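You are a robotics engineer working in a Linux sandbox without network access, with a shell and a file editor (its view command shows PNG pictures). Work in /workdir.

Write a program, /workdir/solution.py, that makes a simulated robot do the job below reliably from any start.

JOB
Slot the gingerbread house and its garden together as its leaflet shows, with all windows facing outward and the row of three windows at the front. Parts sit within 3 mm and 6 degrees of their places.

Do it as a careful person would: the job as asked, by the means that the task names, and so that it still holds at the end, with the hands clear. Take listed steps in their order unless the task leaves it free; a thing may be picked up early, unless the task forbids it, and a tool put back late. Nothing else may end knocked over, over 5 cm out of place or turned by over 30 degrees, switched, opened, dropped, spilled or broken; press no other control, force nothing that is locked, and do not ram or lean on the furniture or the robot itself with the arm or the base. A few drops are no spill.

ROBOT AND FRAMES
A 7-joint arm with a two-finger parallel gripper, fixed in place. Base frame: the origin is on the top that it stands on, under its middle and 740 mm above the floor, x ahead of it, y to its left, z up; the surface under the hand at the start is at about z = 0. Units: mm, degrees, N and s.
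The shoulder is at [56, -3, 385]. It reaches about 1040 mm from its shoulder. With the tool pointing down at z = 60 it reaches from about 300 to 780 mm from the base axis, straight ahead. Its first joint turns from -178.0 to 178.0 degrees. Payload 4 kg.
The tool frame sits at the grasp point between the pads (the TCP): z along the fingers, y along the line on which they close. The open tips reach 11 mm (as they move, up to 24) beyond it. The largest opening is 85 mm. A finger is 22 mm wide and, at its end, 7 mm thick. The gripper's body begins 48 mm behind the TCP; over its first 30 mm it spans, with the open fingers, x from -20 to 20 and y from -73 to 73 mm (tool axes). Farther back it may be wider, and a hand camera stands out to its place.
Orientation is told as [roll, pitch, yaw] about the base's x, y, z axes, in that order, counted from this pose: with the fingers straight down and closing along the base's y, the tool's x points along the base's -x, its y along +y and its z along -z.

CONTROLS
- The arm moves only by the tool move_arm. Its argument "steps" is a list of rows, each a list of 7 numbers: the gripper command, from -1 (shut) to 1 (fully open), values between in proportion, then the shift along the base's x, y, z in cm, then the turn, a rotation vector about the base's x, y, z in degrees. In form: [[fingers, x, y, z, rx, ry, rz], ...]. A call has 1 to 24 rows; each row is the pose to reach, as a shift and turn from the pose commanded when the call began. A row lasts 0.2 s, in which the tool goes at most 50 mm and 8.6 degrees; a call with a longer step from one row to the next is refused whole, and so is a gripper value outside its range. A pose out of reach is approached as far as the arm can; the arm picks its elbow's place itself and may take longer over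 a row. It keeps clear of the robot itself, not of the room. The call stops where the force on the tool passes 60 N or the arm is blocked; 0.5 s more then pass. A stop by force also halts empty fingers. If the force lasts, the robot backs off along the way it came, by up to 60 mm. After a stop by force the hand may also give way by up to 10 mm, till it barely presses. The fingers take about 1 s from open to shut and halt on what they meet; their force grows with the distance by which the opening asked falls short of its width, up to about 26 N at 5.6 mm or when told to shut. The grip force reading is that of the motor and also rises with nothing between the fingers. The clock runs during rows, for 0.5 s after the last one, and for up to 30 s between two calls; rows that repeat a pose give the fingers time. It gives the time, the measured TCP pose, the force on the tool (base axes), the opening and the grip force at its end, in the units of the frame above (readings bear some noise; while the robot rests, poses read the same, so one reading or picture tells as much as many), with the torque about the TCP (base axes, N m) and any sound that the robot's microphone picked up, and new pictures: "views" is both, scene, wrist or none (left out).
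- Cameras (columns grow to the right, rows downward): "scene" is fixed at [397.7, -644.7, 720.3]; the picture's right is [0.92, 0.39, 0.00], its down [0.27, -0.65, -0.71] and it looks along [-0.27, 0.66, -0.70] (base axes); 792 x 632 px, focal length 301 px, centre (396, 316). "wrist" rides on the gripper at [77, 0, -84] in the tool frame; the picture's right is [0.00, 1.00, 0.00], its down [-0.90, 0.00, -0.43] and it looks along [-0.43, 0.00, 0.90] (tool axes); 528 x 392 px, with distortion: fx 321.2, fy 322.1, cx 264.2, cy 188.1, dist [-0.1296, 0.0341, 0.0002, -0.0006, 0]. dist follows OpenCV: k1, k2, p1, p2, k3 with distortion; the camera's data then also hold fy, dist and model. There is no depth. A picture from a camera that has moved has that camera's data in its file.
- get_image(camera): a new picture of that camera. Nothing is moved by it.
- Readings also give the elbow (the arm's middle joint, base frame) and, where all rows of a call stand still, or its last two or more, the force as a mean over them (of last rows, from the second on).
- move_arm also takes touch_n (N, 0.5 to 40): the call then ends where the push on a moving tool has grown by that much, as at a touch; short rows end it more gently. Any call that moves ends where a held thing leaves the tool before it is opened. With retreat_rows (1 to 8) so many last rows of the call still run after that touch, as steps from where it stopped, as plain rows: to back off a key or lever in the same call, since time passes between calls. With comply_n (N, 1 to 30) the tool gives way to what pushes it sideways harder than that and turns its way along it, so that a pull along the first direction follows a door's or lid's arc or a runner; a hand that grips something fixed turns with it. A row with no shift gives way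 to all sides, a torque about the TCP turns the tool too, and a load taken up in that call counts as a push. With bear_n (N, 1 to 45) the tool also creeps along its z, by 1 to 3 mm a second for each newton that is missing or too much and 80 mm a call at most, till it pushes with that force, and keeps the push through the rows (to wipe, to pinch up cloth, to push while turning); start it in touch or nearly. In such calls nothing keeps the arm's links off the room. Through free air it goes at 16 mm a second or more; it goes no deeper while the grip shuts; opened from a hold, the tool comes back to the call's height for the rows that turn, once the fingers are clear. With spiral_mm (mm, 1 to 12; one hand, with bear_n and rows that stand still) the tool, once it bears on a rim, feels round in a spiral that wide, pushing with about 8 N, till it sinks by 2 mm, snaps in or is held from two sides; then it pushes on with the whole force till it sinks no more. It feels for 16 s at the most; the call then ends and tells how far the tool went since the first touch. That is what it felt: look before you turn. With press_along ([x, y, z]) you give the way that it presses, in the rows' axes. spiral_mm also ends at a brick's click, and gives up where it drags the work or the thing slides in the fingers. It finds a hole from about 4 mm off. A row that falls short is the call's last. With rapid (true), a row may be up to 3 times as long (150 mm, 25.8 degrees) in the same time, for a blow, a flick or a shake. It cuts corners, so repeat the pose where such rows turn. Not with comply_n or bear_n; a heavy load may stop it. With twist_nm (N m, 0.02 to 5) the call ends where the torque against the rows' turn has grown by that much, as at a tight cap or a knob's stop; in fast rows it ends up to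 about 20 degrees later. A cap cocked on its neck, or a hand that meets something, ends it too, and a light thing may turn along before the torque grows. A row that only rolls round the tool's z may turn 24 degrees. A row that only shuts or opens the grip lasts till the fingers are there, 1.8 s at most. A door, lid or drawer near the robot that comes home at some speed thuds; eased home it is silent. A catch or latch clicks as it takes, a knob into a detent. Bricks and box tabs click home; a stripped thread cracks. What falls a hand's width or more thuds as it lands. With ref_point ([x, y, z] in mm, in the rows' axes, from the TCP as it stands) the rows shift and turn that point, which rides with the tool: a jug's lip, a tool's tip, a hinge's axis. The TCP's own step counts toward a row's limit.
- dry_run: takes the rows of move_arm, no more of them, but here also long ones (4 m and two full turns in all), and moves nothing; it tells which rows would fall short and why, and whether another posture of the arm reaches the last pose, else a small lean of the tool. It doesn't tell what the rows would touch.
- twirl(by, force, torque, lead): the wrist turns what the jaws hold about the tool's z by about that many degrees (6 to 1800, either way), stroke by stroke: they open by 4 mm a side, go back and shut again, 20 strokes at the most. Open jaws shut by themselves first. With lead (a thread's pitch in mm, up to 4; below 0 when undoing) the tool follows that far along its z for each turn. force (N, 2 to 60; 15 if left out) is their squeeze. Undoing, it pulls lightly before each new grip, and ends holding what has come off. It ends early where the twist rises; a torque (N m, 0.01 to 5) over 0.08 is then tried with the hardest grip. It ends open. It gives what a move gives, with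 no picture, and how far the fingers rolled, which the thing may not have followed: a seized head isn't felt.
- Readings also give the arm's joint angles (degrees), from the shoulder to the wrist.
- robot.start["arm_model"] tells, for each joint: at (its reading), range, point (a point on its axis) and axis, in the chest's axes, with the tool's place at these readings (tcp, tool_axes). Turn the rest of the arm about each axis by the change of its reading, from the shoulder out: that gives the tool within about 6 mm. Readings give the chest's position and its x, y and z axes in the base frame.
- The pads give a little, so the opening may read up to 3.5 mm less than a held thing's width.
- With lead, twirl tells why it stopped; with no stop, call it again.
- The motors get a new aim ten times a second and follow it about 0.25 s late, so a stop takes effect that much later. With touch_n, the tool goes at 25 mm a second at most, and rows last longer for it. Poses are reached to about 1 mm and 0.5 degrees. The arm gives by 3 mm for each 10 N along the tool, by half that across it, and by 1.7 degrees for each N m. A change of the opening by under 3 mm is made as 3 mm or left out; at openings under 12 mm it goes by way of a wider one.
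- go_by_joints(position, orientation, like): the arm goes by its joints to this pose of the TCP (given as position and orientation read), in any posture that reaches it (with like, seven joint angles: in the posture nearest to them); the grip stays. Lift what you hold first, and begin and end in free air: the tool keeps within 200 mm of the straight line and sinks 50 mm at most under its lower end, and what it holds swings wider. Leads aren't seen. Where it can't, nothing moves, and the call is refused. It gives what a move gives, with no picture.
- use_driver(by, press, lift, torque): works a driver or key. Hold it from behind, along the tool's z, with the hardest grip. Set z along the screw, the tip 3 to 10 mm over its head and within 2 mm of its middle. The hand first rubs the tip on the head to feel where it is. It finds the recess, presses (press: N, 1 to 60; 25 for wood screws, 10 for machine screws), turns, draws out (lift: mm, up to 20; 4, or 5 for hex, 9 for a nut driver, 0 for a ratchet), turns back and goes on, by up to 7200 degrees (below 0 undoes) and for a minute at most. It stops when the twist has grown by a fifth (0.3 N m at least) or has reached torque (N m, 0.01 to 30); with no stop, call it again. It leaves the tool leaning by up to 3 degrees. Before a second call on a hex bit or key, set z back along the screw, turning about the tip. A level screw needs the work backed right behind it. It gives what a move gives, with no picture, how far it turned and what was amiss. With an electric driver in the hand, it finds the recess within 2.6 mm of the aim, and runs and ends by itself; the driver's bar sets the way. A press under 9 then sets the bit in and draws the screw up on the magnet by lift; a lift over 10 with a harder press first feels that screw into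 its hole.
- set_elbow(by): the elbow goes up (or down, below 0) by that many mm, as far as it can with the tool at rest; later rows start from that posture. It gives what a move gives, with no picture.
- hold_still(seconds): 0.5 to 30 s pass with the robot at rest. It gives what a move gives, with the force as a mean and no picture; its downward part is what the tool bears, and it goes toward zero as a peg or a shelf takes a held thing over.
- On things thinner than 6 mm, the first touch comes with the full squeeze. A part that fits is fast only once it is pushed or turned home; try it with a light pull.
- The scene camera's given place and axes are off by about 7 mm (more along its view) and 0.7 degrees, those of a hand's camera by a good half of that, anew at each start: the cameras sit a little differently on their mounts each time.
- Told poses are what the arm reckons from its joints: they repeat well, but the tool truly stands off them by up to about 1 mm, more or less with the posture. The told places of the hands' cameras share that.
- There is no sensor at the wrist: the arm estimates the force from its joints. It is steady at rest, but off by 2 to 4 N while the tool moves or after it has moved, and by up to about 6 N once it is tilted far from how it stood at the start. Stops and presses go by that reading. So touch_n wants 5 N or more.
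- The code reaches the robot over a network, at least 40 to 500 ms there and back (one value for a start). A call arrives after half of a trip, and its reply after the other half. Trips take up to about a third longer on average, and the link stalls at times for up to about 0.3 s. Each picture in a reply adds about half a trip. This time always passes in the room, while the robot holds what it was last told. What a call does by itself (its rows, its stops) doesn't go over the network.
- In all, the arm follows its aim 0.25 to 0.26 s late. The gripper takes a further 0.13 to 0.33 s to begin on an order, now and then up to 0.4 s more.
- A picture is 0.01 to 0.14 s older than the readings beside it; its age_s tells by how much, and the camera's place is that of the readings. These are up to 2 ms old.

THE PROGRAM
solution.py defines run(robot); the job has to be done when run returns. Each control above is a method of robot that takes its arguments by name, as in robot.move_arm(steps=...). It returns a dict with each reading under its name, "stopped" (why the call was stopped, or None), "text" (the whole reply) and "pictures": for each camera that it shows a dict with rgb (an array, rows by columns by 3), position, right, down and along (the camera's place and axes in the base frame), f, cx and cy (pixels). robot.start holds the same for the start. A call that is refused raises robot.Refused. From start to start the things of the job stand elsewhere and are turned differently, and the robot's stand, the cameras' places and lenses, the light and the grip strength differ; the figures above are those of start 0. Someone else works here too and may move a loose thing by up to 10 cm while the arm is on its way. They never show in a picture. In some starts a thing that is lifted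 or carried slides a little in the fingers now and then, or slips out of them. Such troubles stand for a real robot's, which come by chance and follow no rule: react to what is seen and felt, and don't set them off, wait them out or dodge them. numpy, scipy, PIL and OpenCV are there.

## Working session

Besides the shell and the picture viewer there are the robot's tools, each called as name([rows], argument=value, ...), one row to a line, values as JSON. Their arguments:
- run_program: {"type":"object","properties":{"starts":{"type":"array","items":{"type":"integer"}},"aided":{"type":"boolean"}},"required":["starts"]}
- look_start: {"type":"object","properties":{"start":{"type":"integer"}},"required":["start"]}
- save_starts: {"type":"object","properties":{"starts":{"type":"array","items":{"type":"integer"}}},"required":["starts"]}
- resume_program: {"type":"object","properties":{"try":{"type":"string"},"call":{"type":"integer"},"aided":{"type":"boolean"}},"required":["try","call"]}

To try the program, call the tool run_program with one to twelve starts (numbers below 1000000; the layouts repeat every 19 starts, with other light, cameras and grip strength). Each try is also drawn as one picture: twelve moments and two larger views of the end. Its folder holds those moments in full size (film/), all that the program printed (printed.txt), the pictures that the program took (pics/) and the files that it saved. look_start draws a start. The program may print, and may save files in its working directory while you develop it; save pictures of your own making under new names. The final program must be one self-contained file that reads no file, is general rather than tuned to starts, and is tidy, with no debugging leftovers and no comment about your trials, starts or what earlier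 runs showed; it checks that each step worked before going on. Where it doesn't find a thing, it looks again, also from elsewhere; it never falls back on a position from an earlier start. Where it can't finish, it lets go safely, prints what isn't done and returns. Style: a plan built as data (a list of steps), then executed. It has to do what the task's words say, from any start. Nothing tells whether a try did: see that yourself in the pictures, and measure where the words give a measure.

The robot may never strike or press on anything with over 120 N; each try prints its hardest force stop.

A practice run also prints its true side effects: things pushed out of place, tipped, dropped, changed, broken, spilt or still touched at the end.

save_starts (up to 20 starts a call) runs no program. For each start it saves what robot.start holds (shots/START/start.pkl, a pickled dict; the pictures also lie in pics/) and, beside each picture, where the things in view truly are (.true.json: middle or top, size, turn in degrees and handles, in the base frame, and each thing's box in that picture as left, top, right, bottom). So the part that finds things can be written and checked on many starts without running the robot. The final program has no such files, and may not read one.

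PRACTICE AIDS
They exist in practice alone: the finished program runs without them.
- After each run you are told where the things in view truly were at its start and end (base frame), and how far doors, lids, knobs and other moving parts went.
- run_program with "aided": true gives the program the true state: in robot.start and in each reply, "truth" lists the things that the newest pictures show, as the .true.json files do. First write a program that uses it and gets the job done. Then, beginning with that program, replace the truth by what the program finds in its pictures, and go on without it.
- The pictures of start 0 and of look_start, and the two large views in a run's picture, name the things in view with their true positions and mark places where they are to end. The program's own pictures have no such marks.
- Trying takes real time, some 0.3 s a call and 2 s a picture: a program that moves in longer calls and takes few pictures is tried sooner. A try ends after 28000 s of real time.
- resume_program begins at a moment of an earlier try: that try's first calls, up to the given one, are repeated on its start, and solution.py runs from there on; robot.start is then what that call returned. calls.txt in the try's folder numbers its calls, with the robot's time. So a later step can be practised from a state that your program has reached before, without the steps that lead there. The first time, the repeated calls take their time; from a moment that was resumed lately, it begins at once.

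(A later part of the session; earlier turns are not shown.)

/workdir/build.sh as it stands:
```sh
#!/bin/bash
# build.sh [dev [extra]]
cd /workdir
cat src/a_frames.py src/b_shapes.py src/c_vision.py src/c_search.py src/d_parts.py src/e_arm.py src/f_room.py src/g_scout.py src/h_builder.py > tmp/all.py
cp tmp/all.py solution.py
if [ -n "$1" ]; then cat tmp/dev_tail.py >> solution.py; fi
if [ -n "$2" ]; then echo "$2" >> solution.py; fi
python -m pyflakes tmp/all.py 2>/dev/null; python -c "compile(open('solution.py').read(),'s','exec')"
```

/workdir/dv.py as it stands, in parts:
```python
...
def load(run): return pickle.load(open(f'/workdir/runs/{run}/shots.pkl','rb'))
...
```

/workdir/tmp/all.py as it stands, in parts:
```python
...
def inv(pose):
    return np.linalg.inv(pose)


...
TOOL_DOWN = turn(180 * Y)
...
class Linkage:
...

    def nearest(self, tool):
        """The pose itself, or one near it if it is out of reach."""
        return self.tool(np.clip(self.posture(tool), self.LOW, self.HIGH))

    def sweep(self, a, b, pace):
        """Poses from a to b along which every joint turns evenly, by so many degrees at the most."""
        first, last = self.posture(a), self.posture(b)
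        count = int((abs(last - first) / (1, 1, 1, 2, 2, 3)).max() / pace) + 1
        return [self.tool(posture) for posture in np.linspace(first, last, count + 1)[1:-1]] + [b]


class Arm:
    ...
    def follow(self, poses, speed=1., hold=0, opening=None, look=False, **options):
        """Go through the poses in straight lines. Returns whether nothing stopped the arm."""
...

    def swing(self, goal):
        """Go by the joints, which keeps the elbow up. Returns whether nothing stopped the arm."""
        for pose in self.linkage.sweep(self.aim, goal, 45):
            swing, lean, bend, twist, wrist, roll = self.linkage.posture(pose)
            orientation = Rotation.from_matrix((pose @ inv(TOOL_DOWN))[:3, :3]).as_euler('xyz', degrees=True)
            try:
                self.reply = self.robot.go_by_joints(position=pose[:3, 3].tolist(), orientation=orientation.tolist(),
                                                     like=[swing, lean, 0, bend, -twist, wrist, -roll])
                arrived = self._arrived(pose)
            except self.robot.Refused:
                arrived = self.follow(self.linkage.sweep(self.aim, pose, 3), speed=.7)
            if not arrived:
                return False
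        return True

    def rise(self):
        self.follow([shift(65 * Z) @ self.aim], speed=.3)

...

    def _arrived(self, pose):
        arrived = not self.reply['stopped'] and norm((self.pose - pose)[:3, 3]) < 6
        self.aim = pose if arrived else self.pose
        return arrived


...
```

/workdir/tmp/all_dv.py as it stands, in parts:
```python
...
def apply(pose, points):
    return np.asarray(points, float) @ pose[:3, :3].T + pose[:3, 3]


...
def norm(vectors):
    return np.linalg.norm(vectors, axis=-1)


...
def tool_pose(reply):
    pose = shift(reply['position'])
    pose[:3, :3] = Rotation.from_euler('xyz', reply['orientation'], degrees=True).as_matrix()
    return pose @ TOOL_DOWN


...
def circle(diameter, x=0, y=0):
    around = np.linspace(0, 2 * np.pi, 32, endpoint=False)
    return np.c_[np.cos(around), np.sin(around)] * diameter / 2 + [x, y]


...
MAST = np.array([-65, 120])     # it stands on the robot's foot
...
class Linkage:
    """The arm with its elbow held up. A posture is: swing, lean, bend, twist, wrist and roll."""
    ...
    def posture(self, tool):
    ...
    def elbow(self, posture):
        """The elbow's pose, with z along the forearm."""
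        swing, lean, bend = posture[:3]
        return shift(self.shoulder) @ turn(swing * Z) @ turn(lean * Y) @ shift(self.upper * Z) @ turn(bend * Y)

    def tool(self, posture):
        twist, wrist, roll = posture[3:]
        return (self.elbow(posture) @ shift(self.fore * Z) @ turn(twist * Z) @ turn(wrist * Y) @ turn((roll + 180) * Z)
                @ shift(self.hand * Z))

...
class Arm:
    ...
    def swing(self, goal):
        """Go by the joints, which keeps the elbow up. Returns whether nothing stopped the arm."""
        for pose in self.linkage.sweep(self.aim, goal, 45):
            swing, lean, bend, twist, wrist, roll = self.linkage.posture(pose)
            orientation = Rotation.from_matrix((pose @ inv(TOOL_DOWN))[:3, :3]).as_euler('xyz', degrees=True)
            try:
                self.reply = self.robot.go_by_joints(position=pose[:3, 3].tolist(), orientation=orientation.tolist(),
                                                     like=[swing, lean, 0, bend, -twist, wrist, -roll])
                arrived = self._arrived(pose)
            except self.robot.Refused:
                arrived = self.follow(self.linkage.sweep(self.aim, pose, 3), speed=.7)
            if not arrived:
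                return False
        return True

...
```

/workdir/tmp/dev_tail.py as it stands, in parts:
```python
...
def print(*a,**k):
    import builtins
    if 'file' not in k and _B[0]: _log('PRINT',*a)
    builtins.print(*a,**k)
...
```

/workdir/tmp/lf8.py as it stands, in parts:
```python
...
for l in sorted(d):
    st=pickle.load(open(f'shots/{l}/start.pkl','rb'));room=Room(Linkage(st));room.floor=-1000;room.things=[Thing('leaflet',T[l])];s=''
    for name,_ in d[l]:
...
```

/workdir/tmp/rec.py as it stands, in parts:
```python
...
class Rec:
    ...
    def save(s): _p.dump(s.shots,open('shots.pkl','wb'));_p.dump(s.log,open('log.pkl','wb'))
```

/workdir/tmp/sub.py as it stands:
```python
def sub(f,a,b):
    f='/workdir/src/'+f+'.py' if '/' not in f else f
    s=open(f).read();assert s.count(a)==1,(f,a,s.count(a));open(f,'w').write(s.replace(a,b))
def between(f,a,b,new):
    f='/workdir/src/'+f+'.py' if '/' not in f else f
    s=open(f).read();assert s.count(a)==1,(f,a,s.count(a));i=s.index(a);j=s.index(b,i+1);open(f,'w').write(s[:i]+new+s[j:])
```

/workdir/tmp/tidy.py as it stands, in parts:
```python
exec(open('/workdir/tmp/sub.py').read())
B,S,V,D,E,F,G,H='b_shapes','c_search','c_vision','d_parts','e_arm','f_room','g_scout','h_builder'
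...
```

View /workdir/tmp/sh.png

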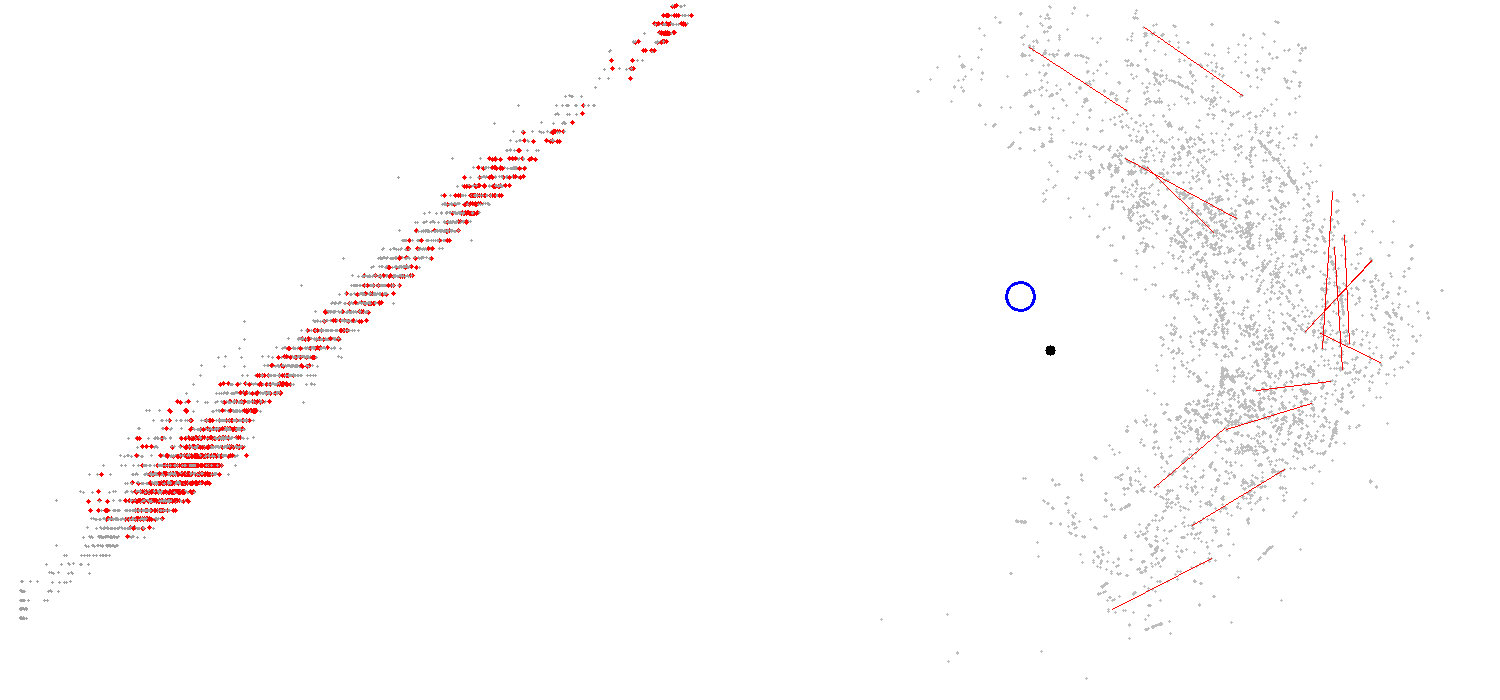

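```bash
cd /workdir && cat > tmp/gj7.py <<'E'
import pickle,numpy as np,cv2
from scipy.optimize import least_squares
np.set_printoptions(precision=1,suppress=True,linewidth=200)
L=[r for r in pickle.load(open('/workdir/tmp/gj5.pkl','rb')) if len(r)];R=np.concatenate(L);run=np.concatenate([np.full(len(r),i) for i,r in enumerate(L)])
t=R[:,1];m=R[:,3:10].max(1);d=np.linalg.norm(R[:,10:13]-R[:,13:16],axis=1)
f=lambda p:np.maximum(p[0]*m,p[1]*d)+p[2]
p=least_squares(lambda p:f(p)-t,[.05,.007,.8],loss='cauchy',f_scale=.1).x;ex=t-f(p)
for i in set(run): ex[run==i]-=np.median(ex[run==i])
print(p*100,np.percentile(ex,[1,50,90,99,99.9,100])*10)
o=np.argsort(-ex)[:25];mast=np.hypot(R[:,13]+65,R[:,14]-120);mast0=np.hypot(R[:,10]+65,R[:,11]-120)
print(np.c_[R[:,0],R[:,2],t,ex,m,R[:,10:17],mast0,mast][o])
print('n near',[(k,(mast<k).sum()) for k in (220,250,280,310,350)])
E
python tmp/gj7.py
cat > tmp/gj8.py <<'E'
exec(open('/workdir/dv.py').read())
import re
d=pickle.load(open('tmp/lf2.pkl','rb'));Q=[]
for l in sorted(d):
    for name,_ in d[l]:
        log=pickle.load(open(f'runs/{name}/log.pkl','rb'))
        for line in open(f'runs/{name}/dev.txt'):
            if 'refused go_by' in line:
                c=int(line[1:].split('|')[0]);o0,o=log[c-1][2],log[min(c,len(log)-1)][2]
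                Q.append([l,*o0['position'],*o['position'],o['width'],norm(np.array(o0['position'][:2])-MAST),norm(np.array(o['position'][:2])-MAST),*o['joint angles']])
Q=np.array(Q);np.set_printoptions(precision=0,threshold=100000);print(len(Q),np.percentile(np.minimum(Q[:,8],Q[:,9]),[0,10,25,50,75,90,100]));print(Q[::6])
E
python tmp/gj8.py
```

```text
[ 5.1  0.5 79.9] [-3.   0.   1.1  6.5  8.2  9.2]
[[   5.     0.     5.7    0.9   75.7 -190.6  628.8  384.3   91.6  590.4  406.3    0.   524.1  495.8]
 [  17.     0.     2.9    0.9   23.9  449.3  255.7  201.5  595.8   44.2  209.5    0.   531.9  665.1]
 [  16.     0.     3.     0.9   28.6  469.8  458.2  380.6  630.   225.8  381.9    0.   632.8  703. ]
 [   0.     0.     3.7    0.9   41.1  219.3 -589.1  263.6  522.7 -308.8  320.5    0.   764.   727.5]
 [   7.     0.     2.4    0.8   13.9 -156.4  713.8  199.2 -146.6  700.3  105.1   38.8  600.8  586. ]
 [   5.     0.     4.1    0.8   44.8   94.   433.6  392.6  163.8  250.4  352.4    0.   351.6  263.4]
 [   0.     0.     3.     0.8   28.2  174.  -344.7  380.1  -54.5 -382.3  380.3    0.   522.6  502.4]
 [   7.     0.     2.2    0.8   12.6 -157.   713.9  191.8 -145.9  699.7  104.6   38.9  601.   585.3]
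 [  12.     0.     2.9    0.8   23.9  512.5  275.7  286.7  450.5  473.5  242.4    0.   598.1  625.1]
 [  16.     0.     2.2    0.8   12.   344.2 -195.9  381.2  435.1  -73.8  380.4    0.   517.   536.3]
 [  16.     1.     3.2    0.8   33.7  521.  -265.6  403.4  315.7 -390.1  403.     0.   701.5  636.5]
 [   9.     1.     2.8    0.8   23.5  427.   565.4  219.2  208.9  715.9  253.6    0.   663.7  655.8]
 [   4.     0.     3.4    0.8   34.7  376.4 -197.4  342.1  683.1  -15.5  179.2    0.   543.7  760.3]
 [   1.     0.     3.1    0.8   25.3  524.8 -150.   356.8  719.1   -7.5  188.6    0.   648.7  794.4]
 [   0.     0.     3.6    0.8   40.9  213.9 -597.5  263.3  524.9 -315.9  321.3    0.   769.8  733.5]
 [   0.     0.     4.8    0.8   64.6  753.2   77.8  246.4  574.8  270.7  349.     0.   819.3  657.3]
 [  14.     0.     2.9    0.7   23.7  513.7  322.3  190.1  422.6  563.7  190.9    0.   613.   659.3]
 [  10.     0.     2.2    0.7   14.4  582.2  453.4  194.9  541.8  471.6  101.1   34.8  728.   701.3]
 [   4.     0.     2.6    0.7   20.9  470.3 -214.1  281.2  615.4  -97.1  235.4    0.   631.   714.2]
 [   0.     0.     3.2    0.7   33.9  328.1  310.4  380.1  384.    45.6  379.8    0.   436.8  455.1]
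 [  16.     0.     2.8    0.7   27.1  530.3  393.4  379.2  305.1  586.5  379.3    0.   655.1  595.5]
 [   1.     0.     3.7    0.7   39.6  541.9 -236.4  377.2  676.3  -40.8  196.7    0.   703.8  758.5]
 [  15.     0.     5.9    0.7   86.4  139.9 -576.4  198.6  122.8 -536.3  116.3   16.   725.9  682.6]
 [  17.     0.     2.9    0.7   23.9  -54.2  655.   381.2  235.9  601.5  379.9    0.   535.1  567.8]
 [  16.     1.     3.1    0.7   33.1  413.6  292.2  354.   167.8  425.2  378.5    0.   508.6  383.9]]
n near [(220, np.int64(3)), (250, np.int64(14)), (280, np.int64(24)), (310, np.int64(93)), (350, np.int64(239))]
270 [206. 305. 336. 374. 487. 525. 595.]
[[   0.  403. -272.  393.  384.  -99.  381.    0.  610.  500.  -14.  -10.    4.  127.   -1.   38.    4.]
 [   0.  289. -148.  371.  215. -156.  353.    0.  444.  393.  -13.  -15.   32.  128.    2.   61. -124.]
 [   0.  289. -149.  371.  215. -156.  352.    0.  444.  393.  -14.  -14.   32.  128.    2.   61. -124.]
 [   0.  289. -148.  371.  215. -155.  352.    0.  444.  393.  -14.  -14.   31.  128.    2.   61. -124.]
 [   0.  384.   48.  380.  384.  -70.  380.    0.  455.  488.    1.  -12.   12.  128.    3.   38.   -1.]
 [   2.  387.   26.  380.  331. -200.  381.    0.  461.  510.  -12.  -12.   23.  127.    4.   39.    2.]
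 [   3.   57.  655.  381. -193.  631.  381.    0.  549.  527.   99.   37.  -18.   66.    5.   54.   15.]
 [   3.  205.  407.  391.   66.  441.  372.    0.  395.  347.   80.   20.  -11.   89.    3.   71.   64.]
 [   3.   10.  652.  221. -250.  627.  250.    0.  538.  540.  108.   70.  -50.   24.   46.   93.   19.]
 [   4.  384.   41.  380.  381.  -77.  380.    0.  456.  488.   -1.  -12.   12.  128.    2.   39.    0.]
 [   4.  239.  -46.  355.  234.  -69.  358.    0.  346.  354.  -15.  -20.   11.  131.   -2.   62.  -65.]
 [   5.  263.  542.  350.   89.  424.  396.    0.  535.  340.   83.   25.  -30.   86.   34.   87. -126.]
 [   5.  164.  517.  369.   35.  482.  380.    0.  458.  376.   80.   18.  -20.   92.   10.   60.    9.]
 [   5.   44.  337.  220.    4.  358.  336.    0.  243.  248.   74.   16.  -33.  105.   12.   64.   34.]
 [   6.  372. -110.  381.  241. -303.  380.    0.  493.  522.  -24.  -11.   33.  126.    5.   38.    4.]
 [   7.  146.  395.  390.    2.  410.  370.    0.  346.  298.   76.   18.  -28.   94.    8.   70.   57.]
 [   7.  180.  287.  349.   67.  310.  352.    8.  297.  231.   76.   11.  -22.  107.   10.   71.   28.]
 [   7.   56.  428.  370.   10.  459.  378.    0.  331.  347.   76.   16.  -27.   97.   12.   57.   -3.]
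 [   7.  -13.  661.  383. -197.  633.  382.    0.  544.  529.  100.   38.  -17.   65.    4.   54.   15.]
 [   7.  293.  448.  346.   91.  394.  393.    0.  486.  315.   86.   25.  -22.   85.   27.   91. -140.]
 [   7.  360.  481.  361.  -15.  454.  385.    0.  557.  338.   77.   14.  -30.   98.   12.   55.  -18.]
 [   7.  294.  446.  346.   93.  392.  393.    0.  485.  315.   86.   25.  -22.   85.   27.   91. -140.]
 [   7.  130.  406.  381.  -17.  453.  380.    0.  346.  336.   72.   16.  -38.   99.   17.   55.  -23.]
 [   7.  -10.  734.  301.   51.  584.  302.   32.  617.  478.   92.   32.  -13.   90.   35.   46.   48.]
 [   7.   40.  656.  381. -194.  629.  380.    0.  546.  525.   98.   37.  -19.   66.    5.   54.   14.]
 [   7.  146.  397.  393.   -4.  378.  373.    0.  348.  265.   77.   14.  -27.   98.    6.   69.   74.]
 [   7.  -12.  659.  380. -195.  631.  380.    0.  542.  527.  100.   37.  -16.   66.    2.   54.   16.]
 [   8.  175.  396.  385.  -16.  454.  381.    0.  366.  338.   69.   16.  -41.   99.   18.   55.  -24.]
 [   9.  200.  398.  384.  -16.  453.  381.    0.  384.  337.   70.   16.  -40.   99.   18.   55.  -24.]
 [  10.  212.  403.  383.  -16.  452.  381.    0.  396.  336.   70.   16.  -39.   99.   17.   54.  -23.]
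 [  11.  383.  -70.  380.  341. -181.  381.    0.  486.  505.  -15.  -12.   18.  127.    2.   39.    4.]
 [  12.  340.  391.  279.  268.  290.  270.   32.  488.  374.   75.   15.   -3.  127.   46.   43. -117.]
 [  13.  267. -157.  369.  192. -161.  350.    0.  432.  381.  -12.  -17.   36.  129.    5.   62. -125.]
 [  13.  264. -155.  373.  190. -159.  354.    0.  429.  378.  -14.  -18.   33.  129.    5.   62. -125.]
 [  14.  237.  612.  381.  -56.  655.  381.    0.  578.  535.   96.   33.   -9.   71.   11.   51.  -13.]
 [  14.  199.  329.  287.  152.  341.  364.    0.  337.  310.   52.   17.  -44.  102.   25.   75.   51.]
 [  14.  197.  737.  203.  379.  516.  189.   24.  670.  595.   57.   60.   -4.   50.    4.   80.  -16.]
 [  15.  299. -158.  376.  222. -165.  357.    0.  458.  405.  -17.  -12.   30.  126.    0.   62. -122.]
 [  16.  364. -130.  381.  222. -316.  380.    0.  496.  522.  -20.  -12.   40.  126.    7.   38.    2.]
 [  16.  145. -394.  371.  309. -264.  380.    0.  555.  536.  -64.   -2.  -14.  117.   -5.   47.  -20.]
 [  17.  239.  612.  381.  -54.  655.  381.    0.  578.  535.   96.   33.   -9.   71.   11.   51.  -13.]
 [  17.  239.  291.  276.  150.  329.  282.    0.  348.  300.   73.   18.  -18.  113.   23.   58.   53.]
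 [  17.  182.  391.  386.  -16.  454.  381.    0.  367.  337.   76.   14.  -31.   99.   14.   54.  -20.]
 [  18.   74.  652.  380. -193.  629.  381.    0.  550.  525.   98.   37.  -20.   66.    6.   54.   14.]
 [  18.  285.  463.  370.   92.  484.  378.    0.  490.  397.   77.   19.  -14.   90.    8.   62.   27.]]
```

```bash
cd /workdir; cat > tmp/gj9.py <<'E'
exec(open('/workdir/dv.py').read())
d=pickle.load(open('tmp/lf2.pkl','rb'));Q=[]
def feats(L,tool):
    p=L.posture(tool);e=L.elbow(p)[:3,3];w=apply(tool,-L.hand*Z);cam=apply(tool,(77,0,-130))
    seg=lambda a,b:norm(np.linspace(a,b,20)[:,:2]-MAST).min()
    return [seg(L.shoulder*.5+e*.5,e),seg(e,w),seg(w,tool[:3,3]),norm(cam[:2]-MAST),*p]
for l in sorted(d):
    L=Linkage(pickle.load(open(f'shots/{l}/start.pkl','rb')))
    for name,_ in d[l]:
        log=pickle.load(open(f'runs/{name}/log.pkl','rb'))
        for (n0,k0,o0),(n,k,o) in zip(log,log[1:]):
            if n=='go_by_joints': Q.append([l,0,abs(o0['joint angles'][2]),o['joint angles'][2],*feats(L,tool_pose(o)),*feats(L,tool_pose(o0))])
        for line in open(f'runs/{name}/dev.txt'):
            if 'refused go_by' in line:
                c=int(line[1:].split('|')[0]);o0=log[c-1][2]
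                while c+1<len(log) and len(log[c][1].get('steps',()))==20: c+=1
                o=log[c][2];Q.append([l,1,abs(o0['joint angles'][2]),o['joint angles'][2],*feats(L,tool_pose(o)),*feats(L,tool_pose(o0))])
Q=np.array(Q);np.save('tmp/gj9.npy',Q)
print(feats(L,tool_pose(dict(position=[44.4,291.8,240.7],orientation=[0,-1.8,-132.3]))),feats(L,tool_pose(dict(position=[-125.3,499.6,241],orientation=[.6,-39.8,-134.5]))))
im=np.full((800,1600,3),255,'u1')
for q in Q[np.argsort(Q[:,1])]:
    c=(0,0,255) if q[1] else (0,160,0) if abs(q[3])>6 else (170,170,170)
    cv2.circle(im,(int(400+q[8]*3),int(600-q[9]*6)),2,c,-1)
    cv2.circle(im,(int(800+min(q[4:6].min(),260)*3),int(800-min(q[6:8].min(),790))),2,c,-1)
for x in range(0,261,20): cv2.putText(im,str(x),(800+x*3,795),0,.4,0)
for y in range(100,800,100): cv2.putText(im,str(y),(800,800-y),0,.4,0)
for x in range(-120,121,20): cv2.putText(im,str(x),(400+x*3,795),0,.4,0)
for y in range(-30,100,10): cv2.putText(im,str(y),(5,600-y*6),0,.4,0)
cv2.imwrite('tmp/sh.png',im)
E
OMP_NUM_THREADS=1 python tmp/gj9.py
```

```text
[np.float64(123.62881508875945), np.float64(121.39243892757592), np.float64(203.67523168024138), np.float64(283.8713884665765), np.float64(91.75308432560975), np.float64(13.80335042867977), np.float64(126.95977364041511), np.float64(1.9253588314459116), np.float64(40.546716464156965), np.float64(42.57568562351935)] [np.float64(125.82331143318478), np.float64(256.1025442781789), np.float64(384.3595322091024), np.float64(483.6339769338561), np.float64(94.34286598114745), np.float64(58.23577542237683), np.float64(55.7202923915039), np.float64(28.46107476771948), np.float64(94.60199655217734), np.float64(43.58817883334608)]
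```

View /workdir/tmp/sh.png

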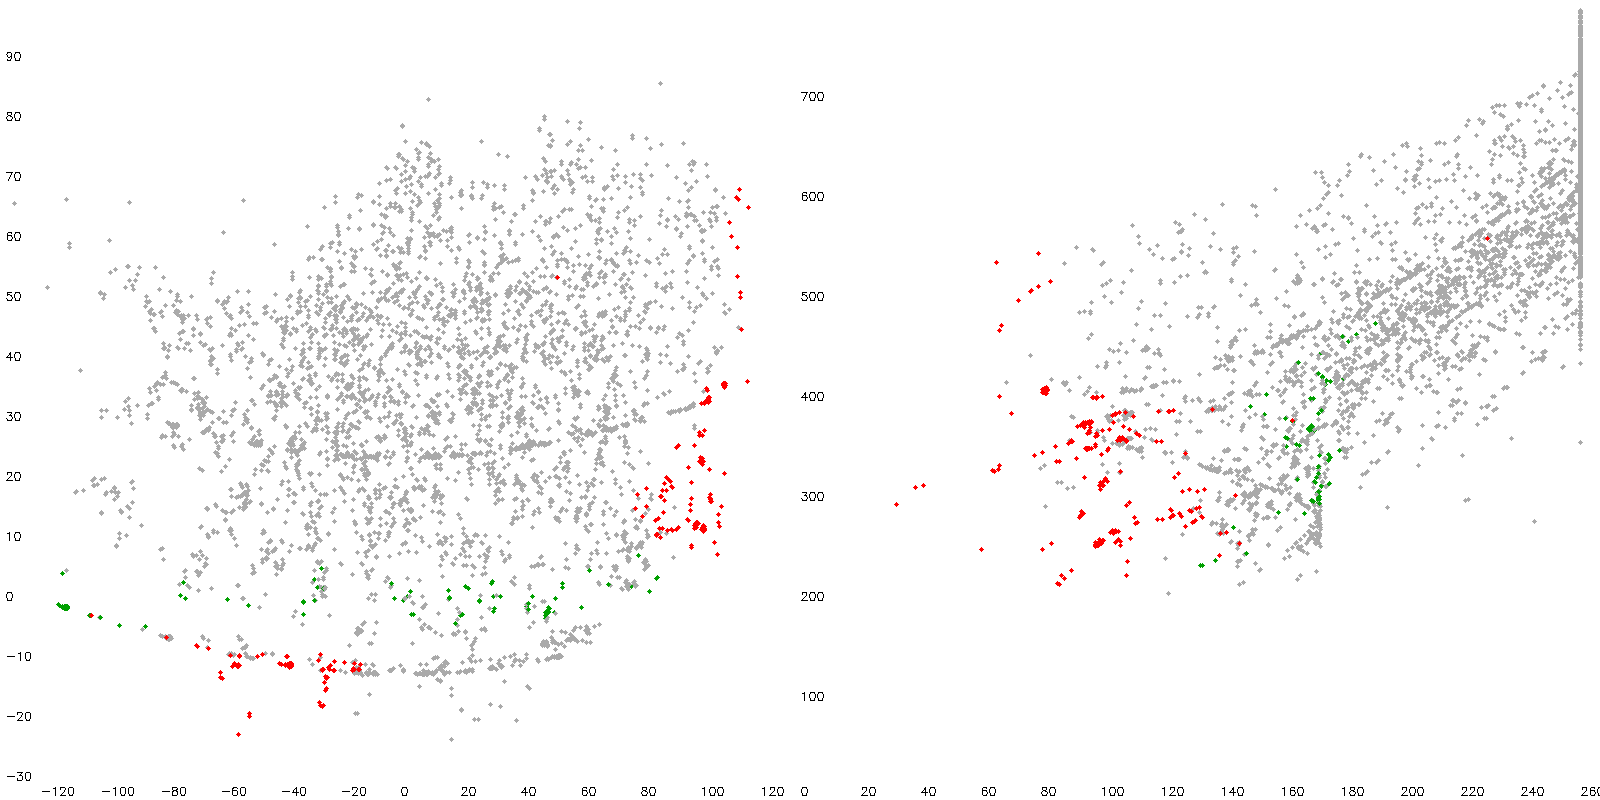

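```bash
cd /workdir && python - <<'E'
exec(open('tmp/sub.py').read())
sub('e_arm',"""    def nearest(self, tool):
""","""    def near_mast(self, tool):
        posture = self.posture(tool)
        return posture[0] > 95 or norm(self.elbow(posture)[:2, 3] - MAST) < 162

    def nearest(self, tool):
""")
between('e_arm',"    def swing(self, goal):","    def rise(self):",'''    def swing(self, goal):
        """Go by the joints, which keeps the elbow up. Returns whether nothing stopped the arm.

        Near the mast the robot might choose a way of its own, so the way is given pose by pose there.
        """
        for pose in self.linkage.sweep(self.aim, goal, 45):
            way = self.linkage.sweep(self.aim, pose, 3)
            near = [k for k, tool in enumerate([self.aim] + way) if self.linkage.near_mast(tool)]
            if near and not self.follow(way[:near[-1] + 1], speed=.7):
                return False
            if len(way) not in near and not self._go_by_joints(pose):
                return False
        return True

''')
sub('e_arm',"""    def _arrived(self, pose):
""","""    def _go_by_joints(self, pose):
        swing, lean, bend, twist, wrist, roll = self.linkage.posture(pose)
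        orientation = Rotation.from_matrix((pose @ inv(TOOL_DOWN))[:3, :3]).as_euler('xyz', degrees=True)
        try:
            self.reply = self.robot.go_by_joints(position=pose[:3, 3].tolist(), orientation=orientation.tolist(),
                                                 like=[swing, lean, 0, bend, -twist, wrist, -roll])
        except self.robot.Refused:
            return self.follow(self.linkage.sweep(self.aim, pose, 3), speed=.7)
        return self._arrived(pose)

    def _arrived(self, pose):
""")
E
python - <<'E'
import numpy as np
Q=np.load('/workdir/tmp/gj9.npy')
def near(sw,le):
    r=415*np.sin(np.radians(le));e=np.c_[56+r*np.cos(np.radians(sw)),-3+r*np.sin(np.radians(sw))]
    return (sw>95)|(np.hypot(e[:,0]+65,e[:,1]-120)<162)
n=near(Q[:,8],Q[:,9]);ref=Q[:,1]>0
print('goal near',n.mean(),'of refused',n[ref].mean(),'either',(n|near(Q[:,18],Q[:,19])).mean())
E
./build.sh dev && awk 'length>120' tmp/all.py
```

```text
goal near 0.15338004165877675 of refused 0.9925925925925926 either 0.22533611058511646
```

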